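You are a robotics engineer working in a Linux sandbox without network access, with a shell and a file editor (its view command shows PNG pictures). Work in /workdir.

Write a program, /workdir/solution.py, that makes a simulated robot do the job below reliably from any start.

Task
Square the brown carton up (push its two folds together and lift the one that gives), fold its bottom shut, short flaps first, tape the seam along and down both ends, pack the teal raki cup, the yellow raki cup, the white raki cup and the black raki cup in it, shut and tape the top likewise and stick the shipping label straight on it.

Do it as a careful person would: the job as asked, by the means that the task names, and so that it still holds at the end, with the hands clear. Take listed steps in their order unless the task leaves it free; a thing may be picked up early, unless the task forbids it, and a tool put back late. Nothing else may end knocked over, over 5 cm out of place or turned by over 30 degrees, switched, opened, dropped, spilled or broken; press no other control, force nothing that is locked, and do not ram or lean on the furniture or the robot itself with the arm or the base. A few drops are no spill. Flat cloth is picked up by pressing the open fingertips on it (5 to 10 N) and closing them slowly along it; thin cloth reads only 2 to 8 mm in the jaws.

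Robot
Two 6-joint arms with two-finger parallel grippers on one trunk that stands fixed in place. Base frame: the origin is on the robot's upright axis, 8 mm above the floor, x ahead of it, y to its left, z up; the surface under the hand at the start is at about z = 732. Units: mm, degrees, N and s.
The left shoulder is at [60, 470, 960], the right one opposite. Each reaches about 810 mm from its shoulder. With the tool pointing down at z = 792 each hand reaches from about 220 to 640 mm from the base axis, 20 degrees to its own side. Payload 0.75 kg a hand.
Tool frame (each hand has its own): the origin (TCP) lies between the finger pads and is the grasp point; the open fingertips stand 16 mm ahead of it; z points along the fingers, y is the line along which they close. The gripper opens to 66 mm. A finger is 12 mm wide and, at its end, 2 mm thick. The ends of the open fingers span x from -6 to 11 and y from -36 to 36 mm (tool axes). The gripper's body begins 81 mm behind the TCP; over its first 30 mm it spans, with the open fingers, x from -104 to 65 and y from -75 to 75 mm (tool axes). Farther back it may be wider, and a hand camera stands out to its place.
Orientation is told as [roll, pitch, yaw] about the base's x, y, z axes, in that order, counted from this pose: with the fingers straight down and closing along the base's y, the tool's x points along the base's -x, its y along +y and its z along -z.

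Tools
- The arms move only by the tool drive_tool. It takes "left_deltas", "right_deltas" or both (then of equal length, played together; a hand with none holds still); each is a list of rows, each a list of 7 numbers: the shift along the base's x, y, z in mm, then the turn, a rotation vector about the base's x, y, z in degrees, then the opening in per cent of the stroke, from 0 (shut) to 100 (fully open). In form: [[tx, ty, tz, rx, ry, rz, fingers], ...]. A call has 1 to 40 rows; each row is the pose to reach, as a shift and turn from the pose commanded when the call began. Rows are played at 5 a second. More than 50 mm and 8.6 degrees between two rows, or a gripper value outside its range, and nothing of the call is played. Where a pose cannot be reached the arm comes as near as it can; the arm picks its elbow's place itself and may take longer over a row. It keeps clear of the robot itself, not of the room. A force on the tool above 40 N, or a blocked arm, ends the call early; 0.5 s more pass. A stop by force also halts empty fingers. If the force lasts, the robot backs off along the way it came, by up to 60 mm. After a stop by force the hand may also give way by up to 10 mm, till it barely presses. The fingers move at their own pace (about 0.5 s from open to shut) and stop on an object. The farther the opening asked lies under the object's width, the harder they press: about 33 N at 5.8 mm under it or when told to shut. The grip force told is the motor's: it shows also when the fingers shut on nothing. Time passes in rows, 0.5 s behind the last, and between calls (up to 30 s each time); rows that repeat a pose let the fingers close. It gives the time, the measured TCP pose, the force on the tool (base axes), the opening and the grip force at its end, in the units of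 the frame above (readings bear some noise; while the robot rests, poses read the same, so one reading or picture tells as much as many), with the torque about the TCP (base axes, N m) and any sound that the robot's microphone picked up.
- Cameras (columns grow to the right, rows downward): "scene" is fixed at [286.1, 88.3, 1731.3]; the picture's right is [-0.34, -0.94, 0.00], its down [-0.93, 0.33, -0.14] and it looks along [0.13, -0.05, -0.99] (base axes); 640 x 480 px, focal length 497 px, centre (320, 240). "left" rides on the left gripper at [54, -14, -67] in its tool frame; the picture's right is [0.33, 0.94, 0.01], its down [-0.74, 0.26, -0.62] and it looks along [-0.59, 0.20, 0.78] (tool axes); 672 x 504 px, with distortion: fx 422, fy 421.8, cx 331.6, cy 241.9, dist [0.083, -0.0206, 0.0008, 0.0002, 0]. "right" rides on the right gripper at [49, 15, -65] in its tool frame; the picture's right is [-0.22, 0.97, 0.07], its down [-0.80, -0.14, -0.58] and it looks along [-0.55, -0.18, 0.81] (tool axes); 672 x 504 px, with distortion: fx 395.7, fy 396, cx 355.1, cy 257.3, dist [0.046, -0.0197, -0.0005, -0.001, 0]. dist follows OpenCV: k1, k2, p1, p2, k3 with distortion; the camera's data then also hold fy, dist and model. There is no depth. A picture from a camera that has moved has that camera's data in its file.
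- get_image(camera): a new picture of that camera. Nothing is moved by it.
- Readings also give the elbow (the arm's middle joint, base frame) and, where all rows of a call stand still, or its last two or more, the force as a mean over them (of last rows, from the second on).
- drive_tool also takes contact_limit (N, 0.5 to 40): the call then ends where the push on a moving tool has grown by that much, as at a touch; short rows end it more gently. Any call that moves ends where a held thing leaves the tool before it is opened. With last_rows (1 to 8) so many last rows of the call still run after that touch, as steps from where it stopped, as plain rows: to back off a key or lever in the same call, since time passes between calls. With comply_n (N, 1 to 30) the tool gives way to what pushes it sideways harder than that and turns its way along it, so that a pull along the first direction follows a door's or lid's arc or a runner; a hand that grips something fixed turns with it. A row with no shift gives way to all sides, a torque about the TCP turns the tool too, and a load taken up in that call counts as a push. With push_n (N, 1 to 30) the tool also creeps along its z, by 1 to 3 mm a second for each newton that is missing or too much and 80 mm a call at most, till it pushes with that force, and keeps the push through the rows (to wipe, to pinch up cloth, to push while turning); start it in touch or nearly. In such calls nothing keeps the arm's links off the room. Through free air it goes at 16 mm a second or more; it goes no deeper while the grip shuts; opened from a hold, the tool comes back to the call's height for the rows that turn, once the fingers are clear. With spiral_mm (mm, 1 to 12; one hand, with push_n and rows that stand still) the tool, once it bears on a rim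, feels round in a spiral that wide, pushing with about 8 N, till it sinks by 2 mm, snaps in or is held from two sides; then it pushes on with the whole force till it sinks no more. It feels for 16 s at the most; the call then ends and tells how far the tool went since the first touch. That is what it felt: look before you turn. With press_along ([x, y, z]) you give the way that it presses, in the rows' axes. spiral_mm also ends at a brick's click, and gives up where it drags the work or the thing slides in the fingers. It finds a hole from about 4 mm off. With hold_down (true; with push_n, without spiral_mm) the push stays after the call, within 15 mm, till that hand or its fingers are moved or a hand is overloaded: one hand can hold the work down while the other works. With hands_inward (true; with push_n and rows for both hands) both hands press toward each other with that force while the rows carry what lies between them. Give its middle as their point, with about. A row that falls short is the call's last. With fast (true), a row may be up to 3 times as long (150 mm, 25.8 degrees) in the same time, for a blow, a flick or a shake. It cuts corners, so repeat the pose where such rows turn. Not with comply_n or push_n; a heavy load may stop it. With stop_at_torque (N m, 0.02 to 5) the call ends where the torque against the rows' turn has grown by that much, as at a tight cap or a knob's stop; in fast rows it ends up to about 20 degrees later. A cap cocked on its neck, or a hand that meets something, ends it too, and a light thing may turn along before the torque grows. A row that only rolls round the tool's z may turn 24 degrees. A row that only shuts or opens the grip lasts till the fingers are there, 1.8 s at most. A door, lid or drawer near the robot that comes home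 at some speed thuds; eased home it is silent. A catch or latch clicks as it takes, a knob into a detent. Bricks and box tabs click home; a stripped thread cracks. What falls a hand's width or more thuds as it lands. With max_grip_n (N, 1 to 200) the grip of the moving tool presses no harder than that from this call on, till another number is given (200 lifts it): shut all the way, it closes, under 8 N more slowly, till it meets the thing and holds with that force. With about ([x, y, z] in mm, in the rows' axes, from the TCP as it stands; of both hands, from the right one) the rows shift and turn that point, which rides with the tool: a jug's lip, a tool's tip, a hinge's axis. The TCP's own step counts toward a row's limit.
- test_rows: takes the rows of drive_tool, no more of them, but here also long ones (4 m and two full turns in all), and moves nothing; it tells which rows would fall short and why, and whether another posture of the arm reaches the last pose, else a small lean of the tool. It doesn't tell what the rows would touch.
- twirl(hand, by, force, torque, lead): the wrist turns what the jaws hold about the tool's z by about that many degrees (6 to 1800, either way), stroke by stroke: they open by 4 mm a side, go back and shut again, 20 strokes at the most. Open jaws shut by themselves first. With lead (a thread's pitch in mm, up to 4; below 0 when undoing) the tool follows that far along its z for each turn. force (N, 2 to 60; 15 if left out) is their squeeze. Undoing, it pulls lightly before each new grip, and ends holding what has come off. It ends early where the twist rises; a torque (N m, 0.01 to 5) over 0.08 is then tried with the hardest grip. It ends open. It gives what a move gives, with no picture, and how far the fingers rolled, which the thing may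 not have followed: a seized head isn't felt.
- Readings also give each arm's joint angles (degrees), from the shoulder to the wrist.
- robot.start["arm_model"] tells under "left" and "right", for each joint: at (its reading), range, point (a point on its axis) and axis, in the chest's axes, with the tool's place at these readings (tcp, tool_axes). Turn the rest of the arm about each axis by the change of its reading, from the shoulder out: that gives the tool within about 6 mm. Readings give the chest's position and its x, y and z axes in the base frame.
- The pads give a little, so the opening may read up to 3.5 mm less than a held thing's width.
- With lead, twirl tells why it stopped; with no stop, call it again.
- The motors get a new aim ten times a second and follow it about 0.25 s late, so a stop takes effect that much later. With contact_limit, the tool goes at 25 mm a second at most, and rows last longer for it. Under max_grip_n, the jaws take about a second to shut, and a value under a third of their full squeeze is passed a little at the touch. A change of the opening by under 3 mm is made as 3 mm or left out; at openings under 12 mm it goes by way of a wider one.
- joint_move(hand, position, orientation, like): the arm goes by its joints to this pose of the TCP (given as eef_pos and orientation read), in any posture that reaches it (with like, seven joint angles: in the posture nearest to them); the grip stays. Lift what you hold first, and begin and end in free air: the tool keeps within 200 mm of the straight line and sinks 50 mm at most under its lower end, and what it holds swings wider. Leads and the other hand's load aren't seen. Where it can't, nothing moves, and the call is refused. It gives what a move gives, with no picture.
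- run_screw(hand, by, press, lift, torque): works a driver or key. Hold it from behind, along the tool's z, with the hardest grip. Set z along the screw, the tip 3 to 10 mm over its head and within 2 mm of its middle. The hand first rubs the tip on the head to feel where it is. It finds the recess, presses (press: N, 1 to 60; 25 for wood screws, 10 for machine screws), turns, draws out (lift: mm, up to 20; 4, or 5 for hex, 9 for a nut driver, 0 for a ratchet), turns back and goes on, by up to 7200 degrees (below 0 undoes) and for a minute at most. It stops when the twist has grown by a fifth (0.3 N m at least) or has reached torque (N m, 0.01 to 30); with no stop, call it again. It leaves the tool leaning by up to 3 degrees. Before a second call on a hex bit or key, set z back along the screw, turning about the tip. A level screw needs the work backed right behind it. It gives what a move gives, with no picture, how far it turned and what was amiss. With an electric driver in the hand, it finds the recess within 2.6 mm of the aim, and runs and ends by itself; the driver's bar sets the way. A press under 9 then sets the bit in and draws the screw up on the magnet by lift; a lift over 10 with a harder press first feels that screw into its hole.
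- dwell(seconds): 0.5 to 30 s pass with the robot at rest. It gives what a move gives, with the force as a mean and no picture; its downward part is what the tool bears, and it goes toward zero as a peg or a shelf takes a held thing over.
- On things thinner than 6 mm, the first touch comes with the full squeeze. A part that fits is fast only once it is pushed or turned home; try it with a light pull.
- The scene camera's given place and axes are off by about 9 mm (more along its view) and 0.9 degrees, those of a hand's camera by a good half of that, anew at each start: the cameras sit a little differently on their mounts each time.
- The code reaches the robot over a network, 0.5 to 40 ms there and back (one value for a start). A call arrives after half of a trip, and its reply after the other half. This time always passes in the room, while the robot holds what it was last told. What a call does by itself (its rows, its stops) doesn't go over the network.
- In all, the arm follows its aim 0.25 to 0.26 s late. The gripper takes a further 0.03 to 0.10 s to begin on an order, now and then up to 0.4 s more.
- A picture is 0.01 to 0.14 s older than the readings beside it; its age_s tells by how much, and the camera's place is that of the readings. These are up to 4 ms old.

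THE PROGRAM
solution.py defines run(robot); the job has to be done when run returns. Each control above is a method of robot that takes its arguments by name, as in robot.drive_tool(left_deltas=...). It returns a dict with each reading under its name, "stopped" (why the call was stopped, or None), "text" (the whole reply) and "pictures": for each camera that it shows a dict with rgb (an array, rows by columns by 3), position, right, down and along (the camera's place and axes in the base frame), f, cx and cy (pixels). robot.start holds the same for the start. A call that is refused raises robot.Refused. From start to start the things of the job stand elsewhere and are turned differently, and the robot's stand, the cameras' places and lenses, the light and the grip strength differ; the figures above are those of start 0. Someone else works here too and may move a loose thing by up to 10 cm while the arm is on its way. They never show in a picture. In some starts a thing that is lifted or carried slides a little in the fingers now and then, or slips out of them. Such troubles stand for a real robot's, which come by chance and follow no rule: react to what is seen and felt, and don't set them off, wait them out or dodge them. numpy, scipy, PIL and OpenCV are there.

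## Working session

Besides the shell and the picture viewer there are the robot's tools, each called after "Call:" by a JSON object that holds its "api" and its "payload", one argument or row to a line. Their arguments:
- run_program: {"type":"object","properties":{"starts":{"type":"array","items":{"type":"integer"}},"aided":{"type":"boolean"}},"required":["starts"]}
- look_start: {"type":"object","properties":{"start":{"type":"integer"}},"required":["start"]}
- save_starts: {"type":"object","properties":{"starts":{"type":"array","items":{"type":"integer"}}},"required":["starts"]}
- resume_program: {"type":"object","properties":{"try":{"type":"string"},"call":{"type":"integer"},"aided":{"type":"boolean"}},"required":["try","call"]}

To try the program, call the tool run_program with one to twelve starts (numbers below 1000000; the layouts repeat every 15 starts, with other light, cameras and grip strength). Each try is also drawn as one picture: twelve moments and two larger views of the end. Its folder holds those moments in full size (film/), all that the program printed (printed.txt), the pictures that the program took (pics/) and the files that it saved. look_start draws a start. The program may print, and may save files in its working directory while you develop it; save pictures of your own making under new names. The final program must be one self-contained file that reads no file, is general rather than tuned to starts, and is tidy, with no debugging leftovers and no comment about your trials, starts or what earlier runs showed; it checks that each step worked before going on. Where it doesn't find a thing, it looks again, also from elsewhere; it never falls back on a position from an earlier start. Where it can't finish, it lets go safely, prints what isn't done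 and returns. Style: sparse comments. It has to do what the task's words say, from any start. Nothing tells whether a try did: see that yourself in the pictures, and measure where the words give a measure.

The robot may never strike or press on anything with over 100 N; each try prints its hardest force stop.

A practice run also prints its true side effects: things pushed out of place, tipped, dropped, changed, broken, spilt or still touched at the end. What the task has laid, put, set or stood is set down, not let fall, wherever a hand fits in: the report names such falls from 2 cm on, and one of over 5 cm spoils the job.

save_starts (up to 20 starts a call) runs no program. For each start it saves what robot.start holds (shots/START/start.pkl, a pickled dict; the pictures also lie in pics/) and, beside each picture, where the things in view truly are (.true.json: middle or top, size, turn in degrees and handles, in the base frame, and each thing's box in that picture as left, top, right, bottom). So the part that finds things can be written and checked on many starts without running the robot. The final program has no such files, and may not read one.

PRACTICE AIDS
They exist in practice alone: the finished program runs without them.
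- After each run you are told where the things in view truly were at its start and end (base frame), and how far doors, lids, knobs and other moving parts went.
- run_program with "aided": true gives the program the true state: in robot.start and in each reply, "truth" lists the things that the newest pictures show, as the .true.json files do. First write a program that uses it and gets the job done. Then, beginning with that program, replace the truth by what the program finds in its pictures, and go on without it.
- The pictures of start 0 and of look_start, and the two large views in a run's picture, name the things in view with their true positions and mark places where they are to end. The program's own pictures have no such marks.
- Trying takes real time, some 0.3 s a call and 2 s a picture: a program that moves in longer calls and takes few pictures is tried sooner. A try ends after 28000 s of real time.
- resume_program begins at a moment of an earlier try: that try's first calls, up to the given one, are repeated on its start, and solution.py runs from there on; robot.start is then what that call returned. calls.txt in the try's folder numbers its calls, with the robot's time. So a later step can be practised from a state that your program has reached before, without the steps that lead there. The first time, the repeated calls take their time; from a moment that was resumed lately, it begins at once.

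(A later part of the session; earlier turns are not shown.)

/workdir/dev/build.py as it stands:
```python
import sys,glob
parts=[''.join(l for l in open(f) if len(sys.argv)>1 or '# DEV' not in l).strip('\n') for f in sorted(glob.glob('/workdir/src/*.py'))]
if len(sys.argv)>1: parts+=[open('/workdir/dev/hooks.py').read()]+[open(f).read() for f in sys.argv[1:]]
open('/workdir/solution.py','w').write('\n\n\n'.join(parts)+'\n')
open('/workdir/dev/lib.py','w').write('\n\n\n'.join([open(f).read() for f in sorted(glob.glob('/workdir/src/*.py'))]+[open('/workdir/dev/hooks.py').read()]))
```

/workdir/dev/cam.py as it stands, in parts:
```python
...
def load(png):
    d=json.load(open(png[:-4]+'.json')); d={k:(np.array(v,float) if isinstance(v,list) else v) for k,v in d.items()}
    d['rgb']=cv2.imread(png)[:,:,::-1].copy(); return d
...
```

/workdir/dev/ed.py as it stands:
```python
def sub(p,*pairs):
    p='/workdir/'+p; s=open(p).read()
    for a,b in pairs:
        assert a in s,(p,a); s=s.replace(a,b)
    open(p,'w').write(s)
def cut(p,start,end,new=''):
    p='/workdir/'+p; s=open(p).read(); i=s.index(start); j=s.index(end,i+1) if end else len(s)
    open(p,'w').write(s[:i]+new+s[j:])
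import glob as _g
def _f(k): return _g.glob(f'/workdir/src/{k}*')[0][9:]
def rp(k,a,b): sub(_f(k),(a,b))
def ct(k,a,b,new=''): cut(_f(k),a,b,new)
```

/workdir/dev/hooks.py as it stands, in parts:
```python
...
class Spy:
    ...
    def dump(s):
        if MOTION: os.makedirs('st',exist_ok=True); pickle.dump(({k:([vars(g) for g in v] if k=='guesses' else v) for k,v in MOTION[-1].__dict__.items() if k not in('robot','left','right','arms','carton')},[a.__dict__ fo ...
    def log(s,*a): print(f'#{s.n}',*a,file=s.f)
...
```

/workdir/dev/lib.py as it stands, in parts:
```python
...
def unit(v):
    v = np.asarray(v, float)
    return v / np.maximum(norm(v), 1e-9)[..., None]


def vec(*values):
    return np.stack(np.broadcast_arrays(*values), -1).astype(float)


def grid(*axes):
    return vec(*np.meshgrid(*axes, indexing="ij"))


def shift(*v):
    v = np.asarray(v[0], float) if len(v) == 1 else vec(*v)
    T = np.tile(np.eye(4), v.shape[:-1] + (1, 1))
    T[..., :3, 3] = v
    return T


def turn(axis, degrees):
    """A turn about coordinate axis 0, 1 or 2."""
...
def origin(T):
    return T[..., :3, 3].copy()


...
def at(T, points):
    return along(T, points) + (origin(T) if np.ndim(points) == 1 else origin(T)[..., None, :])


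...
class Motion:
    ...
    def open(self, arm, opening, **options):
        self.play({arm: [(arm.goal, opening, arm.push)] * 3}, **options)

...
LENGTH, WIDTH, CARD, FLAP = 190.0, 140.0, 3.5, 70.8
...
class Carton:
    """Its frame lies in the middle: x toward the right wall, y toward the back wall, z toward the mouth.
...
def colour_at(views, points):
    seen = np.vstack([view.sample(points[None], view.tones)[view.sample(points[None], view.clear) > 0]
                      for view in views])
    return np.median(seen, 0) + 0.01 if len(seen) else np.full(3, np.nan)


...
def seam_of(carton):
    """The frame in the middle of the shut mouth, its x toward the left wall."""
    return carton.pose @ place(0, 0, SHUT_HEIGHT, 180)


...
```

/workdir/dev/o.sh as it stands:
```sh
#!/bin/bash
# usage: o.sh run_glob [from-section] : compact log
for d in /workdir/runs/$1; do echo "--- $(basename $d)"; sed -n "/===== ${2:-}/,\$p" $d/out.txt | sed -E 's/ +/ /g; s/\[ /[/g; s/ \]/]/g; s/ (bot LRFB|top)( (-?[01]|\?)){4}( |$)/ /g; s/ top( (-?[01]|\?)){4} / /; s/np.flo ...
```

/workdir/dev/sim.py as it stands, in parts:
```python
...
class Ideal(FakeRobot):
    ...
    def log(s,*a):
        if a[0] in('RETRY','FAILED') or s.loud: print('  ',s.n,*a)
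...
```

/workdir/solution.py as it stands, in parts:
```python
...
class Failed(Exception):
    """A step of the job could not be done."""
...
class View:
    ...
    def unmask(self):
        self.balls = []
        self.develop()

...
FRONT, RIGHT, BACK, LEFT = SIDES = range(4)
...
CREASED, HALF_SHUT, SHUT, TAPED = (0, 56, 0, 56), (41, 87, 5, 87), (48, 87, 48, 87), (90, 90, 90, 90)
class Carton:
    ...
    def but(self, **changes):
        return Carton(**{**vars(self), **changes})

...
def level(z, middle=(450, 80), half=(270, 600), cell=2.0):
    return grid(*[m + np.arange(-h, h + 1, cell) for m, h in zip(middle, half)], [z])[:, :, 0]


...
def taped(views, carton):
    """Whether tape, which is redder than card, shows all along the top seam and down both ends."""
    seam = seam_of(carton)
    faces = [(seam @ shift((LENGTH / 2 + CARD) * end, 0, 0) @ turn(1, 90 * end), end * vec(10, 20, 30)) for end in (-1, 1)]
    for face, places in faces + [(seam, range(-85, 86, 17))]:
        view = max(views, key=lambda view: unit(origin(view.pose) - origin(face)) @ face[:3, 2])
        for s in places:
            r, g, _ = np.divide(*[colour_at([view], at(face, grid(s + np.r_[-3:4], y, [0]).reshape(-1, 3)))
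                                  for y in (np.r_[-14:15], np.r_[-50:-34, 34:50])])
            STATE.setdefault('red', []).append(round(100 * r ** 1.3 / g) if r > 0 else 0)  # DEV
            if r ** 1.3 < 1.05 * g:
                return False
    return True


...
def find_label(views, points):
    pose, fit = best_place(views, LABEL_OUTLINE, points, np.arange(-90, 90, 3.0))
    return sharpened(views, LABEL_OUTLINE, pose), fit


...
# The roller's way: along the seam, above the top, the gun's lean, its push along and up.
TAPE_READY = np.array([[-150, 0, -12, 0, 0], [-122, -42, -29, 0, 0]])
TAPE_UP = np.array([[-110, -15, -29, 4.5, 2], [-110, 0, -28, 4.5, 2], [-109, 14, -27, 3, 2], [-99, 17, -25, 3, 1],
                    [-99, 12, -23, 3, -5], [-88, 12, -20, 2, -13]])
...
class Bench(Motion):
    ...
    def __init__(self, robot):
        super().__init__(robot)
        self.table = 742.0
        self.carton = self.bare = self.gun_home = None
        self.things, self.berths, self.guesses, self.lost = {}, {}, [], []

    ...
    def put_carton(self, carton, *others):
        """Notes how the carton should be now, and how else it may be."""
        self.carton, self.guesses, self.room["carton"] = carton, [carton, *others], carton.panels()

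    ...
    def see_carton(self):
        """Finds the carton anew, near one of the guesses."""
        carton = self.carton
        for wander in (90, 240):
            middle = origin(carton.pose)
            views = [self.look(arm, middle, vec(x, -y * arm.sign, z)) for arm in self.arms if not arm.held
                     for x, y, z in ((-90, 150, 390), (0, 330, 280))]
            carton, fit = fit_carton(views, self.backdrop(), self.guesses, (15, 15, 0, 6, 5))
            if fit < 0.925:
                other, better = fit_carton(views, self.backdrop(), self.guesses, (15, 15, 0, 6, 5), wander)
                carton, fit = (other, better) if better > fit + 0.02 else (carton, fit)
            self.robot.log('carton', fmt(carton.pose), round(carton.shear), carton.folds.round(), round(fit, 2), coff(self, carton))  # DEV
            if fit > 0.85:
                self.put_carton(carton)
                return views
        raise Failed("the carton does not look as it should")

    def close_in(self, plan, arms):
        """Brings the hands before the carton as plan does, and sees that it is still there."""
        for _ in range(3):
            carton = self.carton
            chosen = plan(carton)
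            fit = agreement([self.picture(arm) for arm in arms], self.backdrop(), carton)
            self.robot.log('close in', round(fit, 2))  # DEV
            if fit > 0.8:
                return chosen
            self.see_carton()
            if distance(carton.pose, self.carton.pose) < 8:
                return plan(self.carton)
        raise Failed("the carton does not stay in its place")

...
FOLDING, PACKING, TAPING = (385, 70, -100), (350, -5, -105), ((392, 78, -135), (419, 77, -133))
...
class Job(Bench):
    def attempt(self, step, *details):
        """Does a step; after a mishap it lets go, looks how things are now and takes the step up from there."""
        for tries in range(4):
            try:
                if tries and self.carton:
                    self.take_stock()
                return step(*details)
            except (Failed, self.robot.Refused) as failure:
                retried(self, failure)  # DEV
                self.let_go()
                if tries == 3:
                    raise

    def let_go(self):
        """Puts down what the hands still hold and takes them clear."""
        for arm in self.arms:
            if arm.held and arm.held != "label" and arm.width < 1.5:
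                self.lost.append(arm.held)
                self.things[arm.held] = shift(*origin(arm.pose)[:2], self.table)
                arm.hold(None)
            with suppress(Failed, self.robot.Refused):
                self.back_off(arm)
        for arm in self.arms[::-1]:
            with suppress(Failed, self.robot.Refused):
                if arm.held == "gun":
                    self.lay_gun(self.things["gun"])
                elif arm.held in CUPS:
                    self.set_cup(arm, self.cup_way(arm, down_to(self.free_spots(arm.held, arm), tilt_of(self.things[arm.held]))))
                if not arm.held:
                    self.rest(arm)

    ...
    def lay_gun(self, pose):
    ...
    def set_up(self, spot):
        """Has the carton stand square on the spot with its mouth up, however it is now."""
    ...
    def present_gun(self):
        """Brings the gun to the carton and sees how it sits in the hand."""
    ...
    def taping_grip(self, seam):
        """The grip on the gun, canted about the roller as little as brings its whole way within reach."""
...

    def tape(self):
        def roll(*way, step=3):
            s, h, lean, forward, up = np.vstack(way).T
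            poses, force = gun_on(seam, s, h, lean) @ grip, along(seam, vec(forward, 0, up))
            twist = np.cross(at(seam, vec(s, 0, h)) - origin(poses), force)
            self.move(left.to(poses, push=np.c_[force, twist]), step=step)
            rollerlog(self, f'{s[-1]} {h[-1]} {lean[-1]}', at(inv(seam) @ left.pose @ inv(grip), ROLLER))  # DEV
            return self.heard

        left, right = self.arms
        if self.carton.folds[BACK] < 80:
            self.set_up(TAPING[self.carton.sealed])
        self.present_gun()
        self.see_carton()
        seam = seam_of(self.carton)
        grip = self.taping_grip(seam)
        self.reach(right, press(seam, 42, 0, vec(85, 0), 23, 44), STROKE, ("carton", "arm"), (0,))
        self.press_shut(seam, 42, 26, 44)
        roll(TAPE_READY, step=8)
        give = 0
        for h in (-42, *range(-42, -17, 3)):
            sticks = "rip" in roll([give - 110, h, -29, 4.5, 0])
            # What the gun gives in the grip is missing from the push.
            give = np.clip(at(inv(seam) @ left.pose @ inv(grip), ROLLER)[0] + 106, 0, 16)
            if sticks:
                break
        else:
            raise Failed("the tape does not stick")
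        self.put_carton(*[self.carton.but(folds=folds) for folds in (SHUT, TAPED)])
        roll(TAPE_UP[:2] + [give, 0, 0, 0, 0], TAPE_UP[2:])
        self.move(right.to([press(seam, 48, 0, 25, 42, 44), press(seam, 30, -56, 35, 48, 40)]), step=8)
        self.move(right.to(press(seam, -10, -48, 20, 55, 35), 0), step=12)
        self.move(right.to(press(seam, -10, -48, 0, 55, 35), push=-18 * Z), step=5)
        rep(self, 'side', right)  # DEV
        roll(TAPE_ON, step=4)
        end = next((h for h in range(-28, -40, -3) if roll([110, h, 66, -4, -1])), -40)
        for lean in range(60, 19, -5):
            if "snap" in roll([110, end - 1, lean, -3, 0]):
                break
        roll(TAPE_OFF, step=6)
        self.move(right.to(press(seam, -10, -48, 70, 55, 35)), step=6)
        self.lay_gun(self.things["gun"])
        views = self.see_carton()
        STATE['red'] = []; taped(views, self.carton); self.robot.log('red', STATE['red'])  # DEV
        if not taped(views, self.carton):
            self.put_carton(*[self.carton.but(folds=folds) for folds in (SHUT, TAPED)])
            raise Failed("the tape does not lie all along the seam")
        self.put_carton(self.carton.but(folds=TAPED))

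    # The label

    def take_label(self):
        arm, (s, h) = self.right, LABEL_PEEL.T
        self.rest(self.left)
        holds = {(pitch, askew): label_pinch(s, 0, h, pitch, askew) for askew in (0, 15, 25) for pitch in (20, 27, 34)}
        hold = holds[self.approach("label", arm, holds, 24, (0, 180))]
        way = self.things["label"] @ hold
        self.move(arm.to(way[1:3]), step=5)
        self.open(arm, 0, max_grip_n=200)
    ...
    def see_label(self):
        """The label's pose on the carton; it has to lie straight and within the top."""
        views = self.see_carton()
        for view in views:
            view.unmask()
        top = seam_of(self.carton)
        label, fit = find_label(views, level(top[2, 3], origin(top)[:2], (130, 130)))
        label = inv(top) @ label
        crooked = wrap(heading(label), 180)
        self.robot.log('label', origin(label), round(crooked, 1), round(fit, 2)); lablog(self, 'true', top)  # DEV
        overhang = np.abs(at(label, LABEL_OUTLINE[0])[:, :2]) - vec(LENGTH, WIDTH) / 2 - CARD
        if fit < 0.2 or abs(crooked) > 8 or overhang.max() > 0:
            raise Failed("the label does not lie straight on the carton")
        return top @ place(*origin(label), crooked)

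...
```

View /workdir/view/a.png

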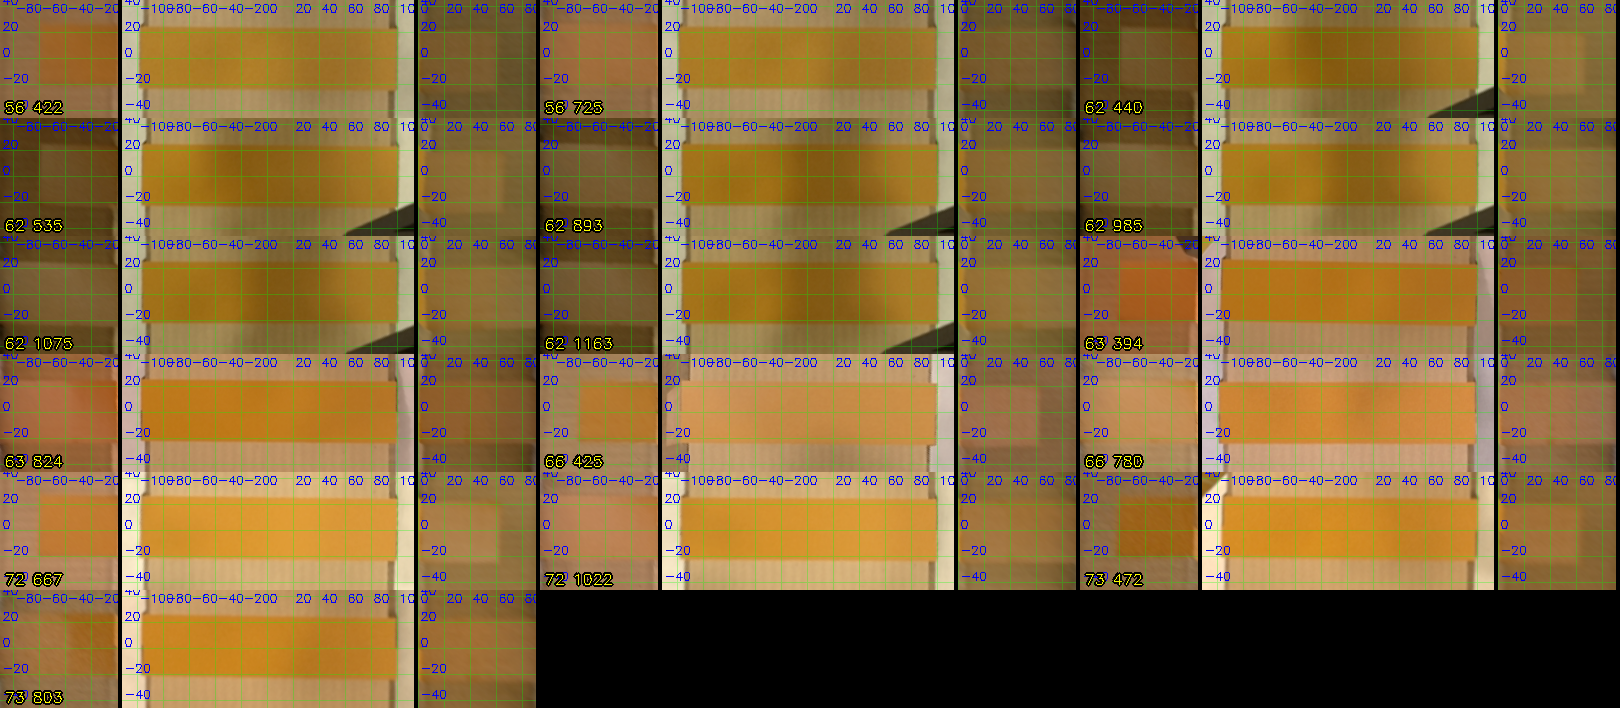

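```bash
cd /workdir && ./p <<'E'
rows=pickle.load(open('/workdir/dev/ck/taped2.pkl','rb'))
P=[];N=[]
for a,b,V,c in rows:
    c=Carton(**c); seam=seam_of(c)
    faces = [(seam @ shift((LENGTH / 2 + CARD) * end, 0, 0) @ turn(1, 90 * end), end * vec(10, 20, 30,72,82)) for end in (-1, 1)]
    for k,(face, places) in enumerate(faces + [(seam, range(-85, 86, 17))]):
        view = max(V, key=lambda view: unit(origin(view.pose) - origin(face)) @ face[:3, 2])
        for s in places:
            r,g,bl=np.divide(*[colour_at([view], at(face, grid(s+np.r_[-3:4], y, [0]).reshape(-1,3))) for y in (np.r_[-14:15], np.r_[-50:-34, 34:50])])
            v=np.r_[int(a),b,k,s,100*max(r/g,r**.5),100*r**1.5/g]
            if k<2 and abs(s)>60:
                if not c.sealed: N.append(v)
            elif (b==418 and k==0) or (a=='52' and b in(432,538) and k==1 and abs(s)>15): (N if b==418 or abs(s)>25 else []).append(v)
            else: P.append(v)
P=np.array(P);N=np.array(N)
for o in(4,5): print(np.sort(P[:,o])[:8],np.sort(N[:,o])[-6:],np.isnan(P[:,o]).sum())
E
dev/o.sh '099_start63' label | cut -c1-170 | head -20; dev/o.sh '099_start73' square | cut -c1-170 | sed -n 6,16p
```

```text
[107.5 107.6 107.6 107.7 107.7 108.3 108.5 108.5] [101.3 101.3 101.3 101.4 101.4 101.7] 0
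[109.6 110.5 110.7 110.8 111.1 111.4 111.4 111.4] [101.4 101.5 101.7 101.7 101.8 101.8] 0
--- 099_start63
#824 ===== label t 1917.4
#828 spot label 1 [594 -307 815][0 0 40] 0.23 [4 1.6 -0.2 0.3]
#833 peeled (array([-3., -58., 140]), False, (-0.3), 0) 0.0
#834 >> right hand out of reach, approached as far as the arm can: row 31 (row 31: the arm can't take that pose from this posture; short by 17 mm and 2 degrees)
#840 close in 0.9
#844 over 5.2 60.6 60.3 fit -0.01 (array([-350., -125., -121]), array([-195., -353., -20]), (-9.6), 0) 0.0
#844 RETRY the label is not in the hand ['stick_label2152']
#861 carton [428 86 788][0 0 -131] 90 [90 90 90 90] 0.96 off[0.2 0.7 0.2 0 0 0.8] true 90 [90.2 90 90.3 90]
#867 spot label 1 [594 -307 815][0 0 40] 0.25 [4.2 1.8 -0.2 0.1]
#872 peeled (array([5., -11., 54]), False, (-0.1), 35) 0.2
#877 close in 0.9
#881 over -0.8 -0.6 -1.2 fit 0.90 (array([2., -13., 58]), array([-1., 2., 58]), (1.6), 27) 0.2
#889 ===== smooth t 2079.9
#906 carton [429 83 788][0 0 -131] 90 [90 90 90 90] 0.96 off[0.8 0 0.2 -0 -0 0.9] true 90 [90.1 89.9 90.3 89.9]
#906 label [2.9 -25.3 0] -0.1 0.73
#908 true (array([-109., -41., 284]), array([2., -26., 0]), (-0.2), 0) 66.0
#934 carton [431 81 788][0 0 -131] 90 [90 90 90 90] 0.96 off[1 -0.1 0.2 -0 -0 0.8] true 90 [90.1 89.9 90.3 89.9]
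#934 label [3.1 -25.2 0] -0.1 0.72
#936 true (array([-109., -42., 286]), array([2., -26., 0]), (-0.9), 0) 66.0
#130 spot yellow 1 [519 5 746][0 0 0] 0.3 [2.3 4.2 0.5 0]
#132 grasp yellow cup right 4.5
#142 spot black 1 [343 142 746][0 0 0] 0.32 [1.4 3.8 0.5 0]
#144 grasp black cup left 0.0
#144 RETRY the left hand missed the black cup ['set_up1896', 'square1843', 'make_room1586', 'park_cup1613', 'take_cup1657', 'grasp448']
#163 carton [489 213 752][90 0 -78] 2 [0 0 0 0] 0.99 off[-0.2 0.2 -0 0.2 -0.1 0.3] true 2 [0 -0 0 0]
#163 squaring [474.8 281.4 -78.4] -11.008676082290307 ((5.712673732650364), array([470., 180., -118]))
#168 spot black 1 [320 209 746][0 0 0] 0.35 [-0.7 4.7 0.5 0]
#176 spot black 2 [320 201 746][0 0 0] 0.48 [-0.5 -3.5 0.5 0]
#180 spot black 1 [321 204 746][0 0 0] 0.38 [0.3 -0 0.5 0]
#182 grasp black cup left 3.6
```

```bash
cd /workdir && python - <<'E'
import sys; sys.path.insert(0,'dev')
from ed import *
rp('50','round(100 * r ** 1.3 / g)','round(100 * r ** 1.5 / g)')
rp('50','if r ** 1.3 < 1.05 * g:','if r ** 1.5 < 1.05 * g:')
rp('50','Whether tape, which is redder than card, shows','Whether tape, redder or shinier than card, shows')
rp('60','[-122, -42, -29, 0, 0]]','[-122, -40, -29, 0, 0]]')
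rp('80','for h in (-42, *range(-42, -17, 3)):','for h in (-40, *range(-40, -17, 3)):')
rp('80','''    def tape(self):
        def roll(''','''    def tape(self):
        def done():
            return self.carton.folds[BACK] > 80 and taped(self.views, self.carton)

        if self.carton.folds[BACK] < 80:
            self.set_up(TAPING[self.carton.sealed])
        if not done():
            self.present_gun()
            self.see_carton()
            self.lay_tape(seam_of(self.carton))
            self.lay_gun(self.things["gun"])
            self.see_carton()
        if not done():
            raise Failed("the tape does not lie all along the seam")

    def lay_tape(self, seam):
        """Rolls it up one end, along the seam and down the other end, while the right hand holds the flaps; cuts it."""
        def roll(''')
ct('80','''        if self.carton.folds[BACK] < 80:
            self.set_up(TAPING[self.carton.sealed])
        self.present_gun()''','''        grip = self.taping_grip(seam)''','')
ct('80','''        self.lay_gun(self.things["gun"])
        views = self.see_carton()''','''
    # The label''','')
rp('80','''        if not done():
            raise Failed("the tape does not lie''','''        STATE['red'] = []; taped(self.views, self.carton); self.robot.log('red', STATE['red'])  # DEV
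        if not done():
            raise Failed("the tape does not lie''')
rp('80','''        self.put_carton(*[self.carton.but(folds=folds) for folds in (SHUT, TAPED)])
        roll(TAPE_UP''','''        self.put_carton(*[self.carton.but(folds=folds) for folds in (SHUT, TAPED)])
        self.guesses.reverse()  # DEV
        roll(TAPE_UP''')
rp('80','''        views = self.see_carton()
        for view in views:
            view.unmask()''','''        self.see_carton()
        for view in self.views:
            view.unmask()''')
rp('80','find_label(views, level(top','find_label(self.views, level(top')
rp('80','for tries in range(4):','for tries in range(6):')
rp('80','if tries == 3:','if tries == 5:')
rp('70','''                self.put_carton(carton)
                return views''','''                self.views = views
                return self.put_carton(carton)''')
rp('70','self.things, self.berths, self.guesses, self.lost = {}, {}, [], []','self.things, self.berths, self.guesses, self.views, self.lost = {}, {}, [], [], []')
E
python dev/build.py; cd dev; timeout 400 python sim.py '[17,19,33]'; cd ..; python -m pyflakes solution.py 2>&1 | head; grep -n "DEV\|STATE\|\.log(" solution.py; wc solution.py
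```

```text
layout 17 2 419 calls 32 s
layout 19 4 390 calls 26 s
layout 33 3 377 calls 28 s
python3.13: No module named pyflakes
1075:        shades = cv2.GaussianBlur(np.log(view.tones + 0.08), (0, 0), 0.7 * reach)
  2193  13067 105564 solution.py
```

```bash
cd /workdir && sed -i "s/if k not in('robot','left','right','arms','carton')/if k not in('robot','left','right','arms','carton','views')/" dev/hooks.py && python dev/build.py && mkdir -p finals && cp solution.py finals/v1.py; df -h /workdir | tail -1
```

```text
/dev/vda        252G  9.7G   72G  12% /
```

Call:
{"api": "run_program", "payload": {
  "starts": [61,64,67]
}}

```text
start 61: the program ran to its end; ended at 1895 s after 795 calls; force stops 0; side effects: none; picture: runs/100_start61/film.png
truly, at the start (base frame, mm): teal raki cup middle [432.0, -163.0, 759.0], turned 63.0 degrees; brown carton inside top [460.0, 289.0, 808.0], turned -108.0 degrees; yellow raki cup middle [378.0, 8.0, 759.0], turned -8.0 degrees; white raki cup middle [311.0, -171.0, 759.0], turned 150.0 degrees; black raki cup middle [465.0, -69.0, 759.0], turned 8.0 degrees; shipping label middle [581.0, -146.0, 809.0], turned -113.0 degrees; brown carton back bottom flap middle [378.0, 168.0, 745.0], turned to 0.0 degrees (shut 90.0, open 0.0); brown carton right bottom flap middle [374.0, 143.0, 738.0], turned to -0.0 degrees (shut 90.0, open 0.0); label feeder middle [605.0, -157.0, 772.0], turned -113.0 degrees; brown carton back wall middle [456.0, 143.0, 745.0], turned to 178.0 degrees (shut 90.0, open 0.0); brown carton right wall middle [448.0, 119.0, 738.0], turned to 2.0 degrees (shut 90.0, open 0.0); brown carton front bottom flap middle [421.0, 301.0, 736.0], turned to 0.0 degrees (shut 90.0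, open 0.0); brown carton back top flap middle [533.0, 119.0, 745.0], turned to 0.0 degrees (shut 90.0, open 0.0); brown carton right top flap middle [522.0, 96.0, 738.0], turned to -0.0 degrees (shut 90.0, open 0.0); brown carton left bottom flap middle [432.0, 324.0, 742.0], turned to 0.0 degrees (shut 90.0, open 0.0); brown carton left wall middle [506.0, 301.0, 742.0], turned to 2.0 degrees (shut 90.0, open 0.0)
truly, at the end (base frame, mm): brown carton middle [473.0, 25.0, 782.0], turned -132.0 degrees; shipping label middle [443.0, 56.0, 829.0], turned -42.0 degrees; red tape gun middle [428.0, 496.0, 763.0], turned 20.0 degrees; blue t-shirt middle [566.0, -540.0, 761.0], its own corners (two of the hem, then the upper outer ends) [[512.0, -567.0, 740.0], [535.0, -519.0, 736.0], [577.0, -573.0, 735.0], [555.0, -395.0, 741.0]], the middle of its top edge [603.0, -500.0, 736.0], 20% lying open
truly, parts that move: brown carton back bottom flap turns from 90 (shut) to 0 (open) degrees: 0 at the start, -10.4 to 90.3 on the way, 90 at the end; brown carton right bottom flap turns from 90 (shut) to 0 (open) degrees: -0 at the start, -0 to 106 on the way, 89.7 at the end; brown carton back wall turns from 90 (shut) to 0 (open) degrees: 178 at the start, 45 to 178 on the way, 90.3 at the end; brown carton right wall turns from 90 (shut) to 0 (open) degrees: 2 at the start, 2 to 91.7 on the way, 89.7 at the end; brown carton front bottom flap turns from 90 (shut) to 0 (open) degrees: 0 at the start, -0.4 to 90.3 on the way, 90 at the end; brown carton back top flap turns from 90 (shut) to 0 (open) degrees: 0 at the start, -3.9 to 90.3 on the way, 90.2 at the end; brown carton right top flap turns from 90 (shut) to 0 (open) degrees: -0 at the start, -0.1 to 105.2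 on the way, 89.9 at the end; brown carton left bottom flap turns from 90 (shut) to 0 (open) degrees: 0 at the start, 0 to 105.4 on the way, 89.7 at the end

start 64: the program ran to its end; ended at 1856 s after 828 calls; force stops 0; side effects: none; picture: runs/100_start64/film.png
truly, at the start (base frame, mm): brown carton middle [362.0, 152.0, 734.0], turned -87.0 degrees; teal raki cup middle [313.0, -239.0, 757.0], turned 135.0 degrees; brown carton inside top [323.0, 150.0, 805.0], turned -87.0 degrees; yellow raki cup middle [393.0, -349.0, 757.0], turned -101.0 degrees; white raki cup middle [561.0, -103.0, 757.0], turned 135.0 degrees; black raki cup middle [435.0, -174.0, 757.0], turned -135.0 degrees; shipping label middle [575.0, -322.0, 807.0], turned -57.0 degrees; brown carton back wall middle [370.0, 12.0, 743.0], turned to 178.0 degrees (shut 90.0, open 0.0); brown carton back bottom flap middle [289.0, 8.0, 743.0], turned to 0.0 degrees (shut 90.0, open 0.0); brown carton back top flap middle [451.0, 17.0, 743.0], turned to 0.0 degrees (shut 90.0, open 0.0); brown carton right top flap middle [449.0, -8.0, 736.0], turned to -0.0 degrees (shut 90.0, open 0.0); brown carton left wall middle [361.0, 177.0, 740.0], turned to 2.0 degrees (shut 90.0, open 0.0); brown carton front bottom flap middle [281.0, 147.0, 734.0], turned to 0.0 degrees (shut 90.0, open 0.0); brown carton left bottom flap middle [283.0, 173.0, 740.0], turned to 0.0 degrees (shut 90.0, open 0.0); brown carton front top flap middle [443.0, 157.0, 734.0], turned to 0.0 degrees (shut 90.0, open 0.0); brown carton left top flap middle [438.0, 181.0, 740.0], turned to 0.0 degrees (shut 90.0, open 0.0)
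truly, at the end (base frame, mm): slate slab middle [366.0, 623.0, 744.0], turned -84.0 degrees; red tape gun middle [424.0, 404.0, 761.0], turned 21.0 degrees; blue t-shirt middle [576.0, -655.0, 758.0], its own corners (two of the hem, then the upper outer ends) [[524.0, -683.0, 738.0], [545.0, -634.0, 734.0], [589.0, -687.0, 733.0], [559.0, -510.0, 739.0]], the middle of its top edge [612.0, -612.0, 734.0], 20% lying open
truly, parts that move: brown carton back wall turns from 90 (shut) to 0 (open) degrees: 178 at the start, 45 to 178 on the way, 90.2 at the end; brown carton back bottom flap turns from 90 (shut) to 0 (open) degrees: 0 at the start, -12.5 to 90.3 on the way, 90 at the end; brown carton back top flap turns from 90 (shut) to 0 (open) degrees: 0 at the start, -6.9 to 90.3 on the way, 90.2 at the end; brown carton right top flap turns from 90 (shut) to 0 (open) degrees: -0 at the start, -0 to 107.5 on the way, 89.9 at the end; brown carton left wall turns from 90 (shut) to 0 (open) degrees: 2 at the start, 2 to 135 on the way, 89.8 at the end; brown carton front bottom flap turns from 90 (shut) to 0 (open) degrees: 0 at the start, -0.4 to 90.3 on the way, 90 at the end; brown carton left bottom flap turns from 90 (shut) to 0 (open) degrees: 0 at the start, 0 to 102.9 on the way, 89.7 at the end; brown carton front top flap turns from 90 (shut) to 0 (open) degrees: 0 at the start, -13.2 to 90.3 on the way, 90.3 at the end

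start 67: the program ran to its end; ended at 1860 s after 795 calls; force stops 0; side effects: none; picture: runs/100_start67/film.png
truly, at the start (base frame, mm): brown carton middle [472.0, 71.0, 751.0], turned -90.0 degrees; teal raki cup middle [374.0, -305.0, 774.0], turned -58.0 degrees; brown carton inside top [432.0, 71.0, 823.0], turned -90.0 degrees; yellow raki cup middle [446.0, -394.0, 774.0], turned 70.0 degrees; white raki cup middle [393.0, -216.0, 774.0], turned 126.0 degrees; black raki cup middle [278.0, -176.0, 774.0], turned 14.0 degrees; shipping label middle [570.0, -307.0, 825.0], turned -116.0 degrees; brown carton front bottom flap middle [390.0, 70.0, 751.0], turned to 0.0 degrees (shut 90.0, open 0.0); brown carton back bottom flap middle [391.0, -69.0, 760.0], turned to 0.0 degrees (shut 90.0, open 0.0); brown carton left bottom flap middle [394.0, 96.0, 758.0], turned to 0.0 degrees (shut 90.0, open 0.0); brown carton back wall middle [473.0, -69.0, 760.0], turned to 178.0 degrees (shut 90.0, open 0.0); brown carton left wall middle [472.0, 96.0, 758.0], turned to 2.0 degrees (shut 90.0, open 0.0); brown carton right wall middle [473.0, -94.0, 754.0], turned to 2.0 degrees (shut 90.0, open 0.0); label feeder middle [594.0, -319.0, 787.0], turned -116.0 degrees; brown carton left top flap middle [549.0, 97.0, 758.0], turned to 0.0 degrees (shut 90.0, open 0.0); brown carton front top flap middle [553.0, 71.0, 751.0], turned to 0.0 degrees (shut 90.0, open 0.0)
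truly, at the end (base frame, mm): brown carton middle [484.0, 19.0, 797.0], turned -134.0 degrees; shipping label middle [456.0, 50.0, 845.0], turned -43.0 degrees; clay rosette middle [357.0, 537.0, 778.0], turned -92.0 degrees; clay leaf middle [432.0, 534.0, 778.0], turned -92.0 degrees; clay leaf middle [435.0, 618.0, 778.0], turned -92.0 degrees; slate slab middle [434.0, 576.0, 762.0], turned -92.0 degrees; loop handle middle [507.0, 530.0, 788.0], turned -2.0 degrees; blue t-shirt middle [442.0, -719.0, 776.0], its own corners (two of the hem, then the upper outer ends) [[386.0, -739.0, 755.0], [414.0, -694.0, 751.0], [450.0, -753.0, 751.0], [447.0, -573.0, 757.0]], the middle of its top edge [483.0, -683.0, 751.0], 20% lying open; red tape gun middle [504.0, 281.0, 779.0], turned 18.0 degrees; label feeder middle [594.0, -319.0, 787.0], turned -116.0 degrees
truly, parts that move: brown carton front bottom flap turns from 90 (shut) to 0 (open) degrees: 0 at the start, 0 to 90.3 on the way, 90 at the end; brown carton back bottom flap turns from 90 (shut) to 0 (open) degrees: 0 at the start, -8.6 to 90.3 on the way, 90 at the end; brown carton left bottom flap turns from 90 (shut) to 0 (open) degrees: 0 at the start, 0 to 106 on the way, 89.7 at the end; brown carton back wall turns from 90 (shut) to 0 (open) degrees: 178 at the start, 45 to 178 on the way, 90.3 at the end; brown carton left wall turns from 90 (shut) to 0 (open) degrees: 2 at the start, 2 to 135 on the way, 89.7 at the end; brown carton right wall turns from 90 (shut) to 0 (open) degrees: 2 at the start, 2 to 92.1 on the way, 89.7 at the end; brown carton left top flap turns from 90 (shut) to 0 (open) degrees: 0 at the start, 0 to 108.3 on the way, 89.9 at the end; brown carton front top flap turns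 from 90 (shut) to 0 (open) degrees: 0 at the start, -3.7 to 90.3 on the way, 90.3 at the end
```

```bash
cd /workdir; cat runs/100_*/printed.txt; ls runs/100_start64
```

```text
calls.txt
film
film.png
pics
printed.txt
solution.py
```

View /workdir/runs/100_start64/film.png

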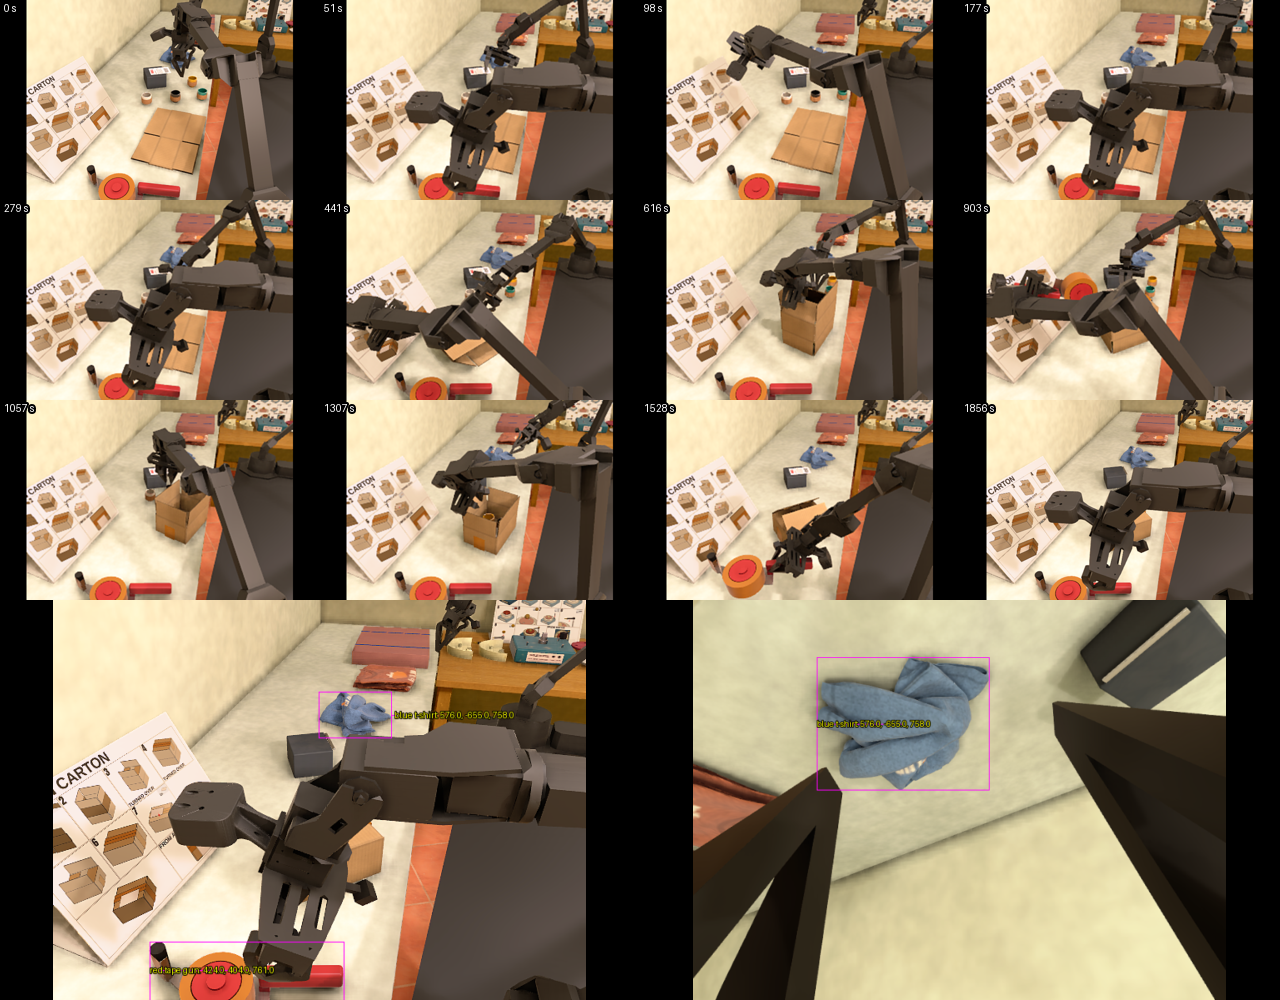

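```bash
cd /workdir && cat exp/label2.py | cut -c1-220 | head -30; cut -c1-200 runs/058_*/out.txt | sed -E 's/ +/ /g' | tail -22; ls runs/100_start64/pics | tail -12 | tr '\n' ' '; ls runs/100_start64/pics | wc -l
```

```text
def run(robot):
    spy,m,e=restore(robot,'057_start7',199); L,R=m.arms; zt=749.7
    B=shift(423,95,zt+164)@turn(2,50)@shift(0,-15,0)
    G=lambda s,h=0,p=20:aim(at(B,[s,0,h]),50,p,90)
    H=lambda s,l,h:aim(at(B,[s,l,h+4]),-45,50)
    def log(tag): t=spy.fresh.get('shipping label'); spy.log(tag,t and (at(inv(B),t['centre']).round(),t['yaw'],t['tilt'],t['foot_top_z']),fmt(spy.box()[0]),*[(difference(a.target,a.pose)[:3].round(),a.force.round(),a.wi
    m.move(R,shift(0,0,70)@R.target); m.play({R:m.sweep(R,R.ik(G(-39,100,10),R.goal),step=4)}); spy.log(R.q); log('over')
    for s,h,p in ((-37,45,5),(-37,35,5),(-38,28,8),(-39,20,13),(-40,12,20),(-41,5,27)):
        m.move(R,G(s,h,p),4); log(f'h{h}')
    spy.pic('right','laid')
    m.play({L:m.sweep(L,L.ik(H(25,0,50)),0)}); m.move(L,H(25,0,10),8); spy.pic('left','laid'); m.move(L,H(25,0,0),3,push=[0,0,-5]); log('press')
    m.move(R,G(-41,9,27),2,opening=8); m.grip(R,8); log('open'); spy.pic('left','open')
    for s in (-50,-60,-80):
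        m.move(R,G(s,9,27),3); log(f's{s}')
    m.move(R,G(-120,60,27)); spy.pic('left','free'); m.move(L,H(25,0,15),5); log('Lup')
    for s,l in ((0,0),(-40,0)):
        m.move(L,H(s,l,15),8); m.move(L,H(s,l,0),3,push=[0,0,-5]); m.move(L,H(s,l,15),5); log('dab')
    m.move(L,H(0,40,70)); spy.pic('left','done'); spy.pic('right','done'); spy.dump()
#201 [ 57.9 22.4 100.9 -155.6 25.1 -103.4]
#201 over (array([-4., -2., 78.]), -39.0, 28, [969.0, 1014.0]) [365 140 866][ -90 0 -130] (array([-1., 0., 1.]), array([ 1., -1., -2.]), 65.9) (array([ 0., 0., -3.]), array([-0., -1., 0.]), 0.2
#202 h45 (array([ 0., 1., 27.]), -39.0, 23, [923.0, 959.0]) [365 140 866][ -90 0 -130] (array([-1., 0., 1.]), array([ 2., 0., -1.]), 65.9) (array([-1., 1., -2.]), array([0., 0., 2.]), 0.2)
#203 h35 (array([ 1., 0., 17.]), -39.0, 22, [913.0, 948.0]) [365 140 866][ -90 0 -130] (array([-1., 0., 1.]), array([ 1., 0., -1.]), 65.9) (array([-0., 1., -3.]), array([ 0., 1., -0.]), 0.2)
#204 h28 (array([-0., -2., 14.]), -40.0, 18, [913.0, 943.0]) [365 140 866][ -90 0 -130] (array([-1., 0., 1.]), array([ 2., -1., -1.]), 65.9) (array([-0., -0., -2.]), array([ 1., 0., -1.]), 0.2)
#205 h20 (array([ 0., 1., 11.]), -39.0, 13, [913.0, 937.0]) [365 140 866][ -90 0 -130] (array([-1., 0., 1.]), array([ 1., 0., -2.]), 65.9) (array([-2., 1., -1.]), array([-0., 0., -1.]), 0.2)
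#206 h12 (array([-1., 0., 8.]), -39.0, 3, [913.0, 930.0]) [365 138 866][ -90 0 -130] (array([-1., 0., 1.]), array([ 0., -0., -1.]), 65.9) (array([-1., -0., -2.]), array([-1., -0., -2.]), 0.2)
#207 h5 (array([-0., -2., 8.]), -39.0, 0, [913.0, 931.0]) [366 137 866][ -90 0 -130] (array([-1., 0., 1.]), array([ 0., -1., -1.]), 65.9) (array([1., 0., 4.]), array([-0., -1., 2.]), 0.2)
#212 press (array([-0., -3., 8.]), -39.0, 0, [913.0, 931.0]) [367 137 866][ -90 0 -130] (array([0., 1., 0.]), array([1., 2., 6.]), 0.0) (array([ 2., -1., 4.]), array([-2., -1., 1.]), 0.2)
#214 open (array([-2., -3., 5.]), -39.0, 0, [913.0, 926.0]) [367 136 866][ -90 0 -130] (array([-0., 0., 1.]), array([1., 2., 6.]), 0.0) (array([ 2., -1., -1.]), array([-0., 0., -0.]), 8.3)
#216 s-50 (array([-2., -3., 4.]), -39.0, 0, [913.0, 923.0]) [367 136 866][ -90 0 -130] (array([-0., 0., 1.]), array([0., 1., 6.]), 0.0) (array([ 0., 0., -1.]), array([ 2., 2., -3.]), 8.3)
#217 s-60 (array([-2., -3., 0.]), -39.0, 0, [913.0, 915.0]) [367 136 866][ -90 0 -130] (array([-0., 0., 1.]), array([0., 1., 5.]), 0.0) (array([ 0., 1., -1.]), array([2., 2., 1.]), 8.3)
#218 s-80 (array([-2., -3., 0.]), -39.0, 0, [913.0, 915.0]) [367 136 866][ -90 0 -130] (array([-0., 0., 1.]), array([-0., 1., 6.]), 0.0) (array([ 0., -0., -1.]), array([ 2., 2., -0.]), 8.3)
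#221 Lup (array([-2., -3., 0.]), -39.0, 0, [913.0, 915.0]) [367 136 866][ -90 0 -130] (array([ 0., 2., -1.]), array([-0., -0., -1.]), 0.0) (array([-1., -1., -2.]), array([ 0., 2., -1.]), 8.3)
#224 dab (array([-2., -4., 0.]), -39.0, 0, [913.0, 915.0]) [367 135 866][ -90 0 -130] (array([-1., -1., -1.]), array([ 0., -0., -1.]), 0.0) (array([-1., -1., -2.]), array([ 1., 2., -0.]), 8.3)
#227 dab (array([-3., -6., 0.]), -39.0, 0, [913.0, 915.0]) [368 133 866][ -90 0 -130] (array([ 0., 1., -1.]), array([ 1., 0., -1.]), 0.0) (array([-1., -1., -2.]), array([ 1., 2., -1.]), 8.3)
870_left.json 870_left.png 874_left.json 874_left.png 878_right.json 878_right.png 882_right.json 882_right.png 885_left.json 885_left.png 888_left.json 888_left.png 286
```

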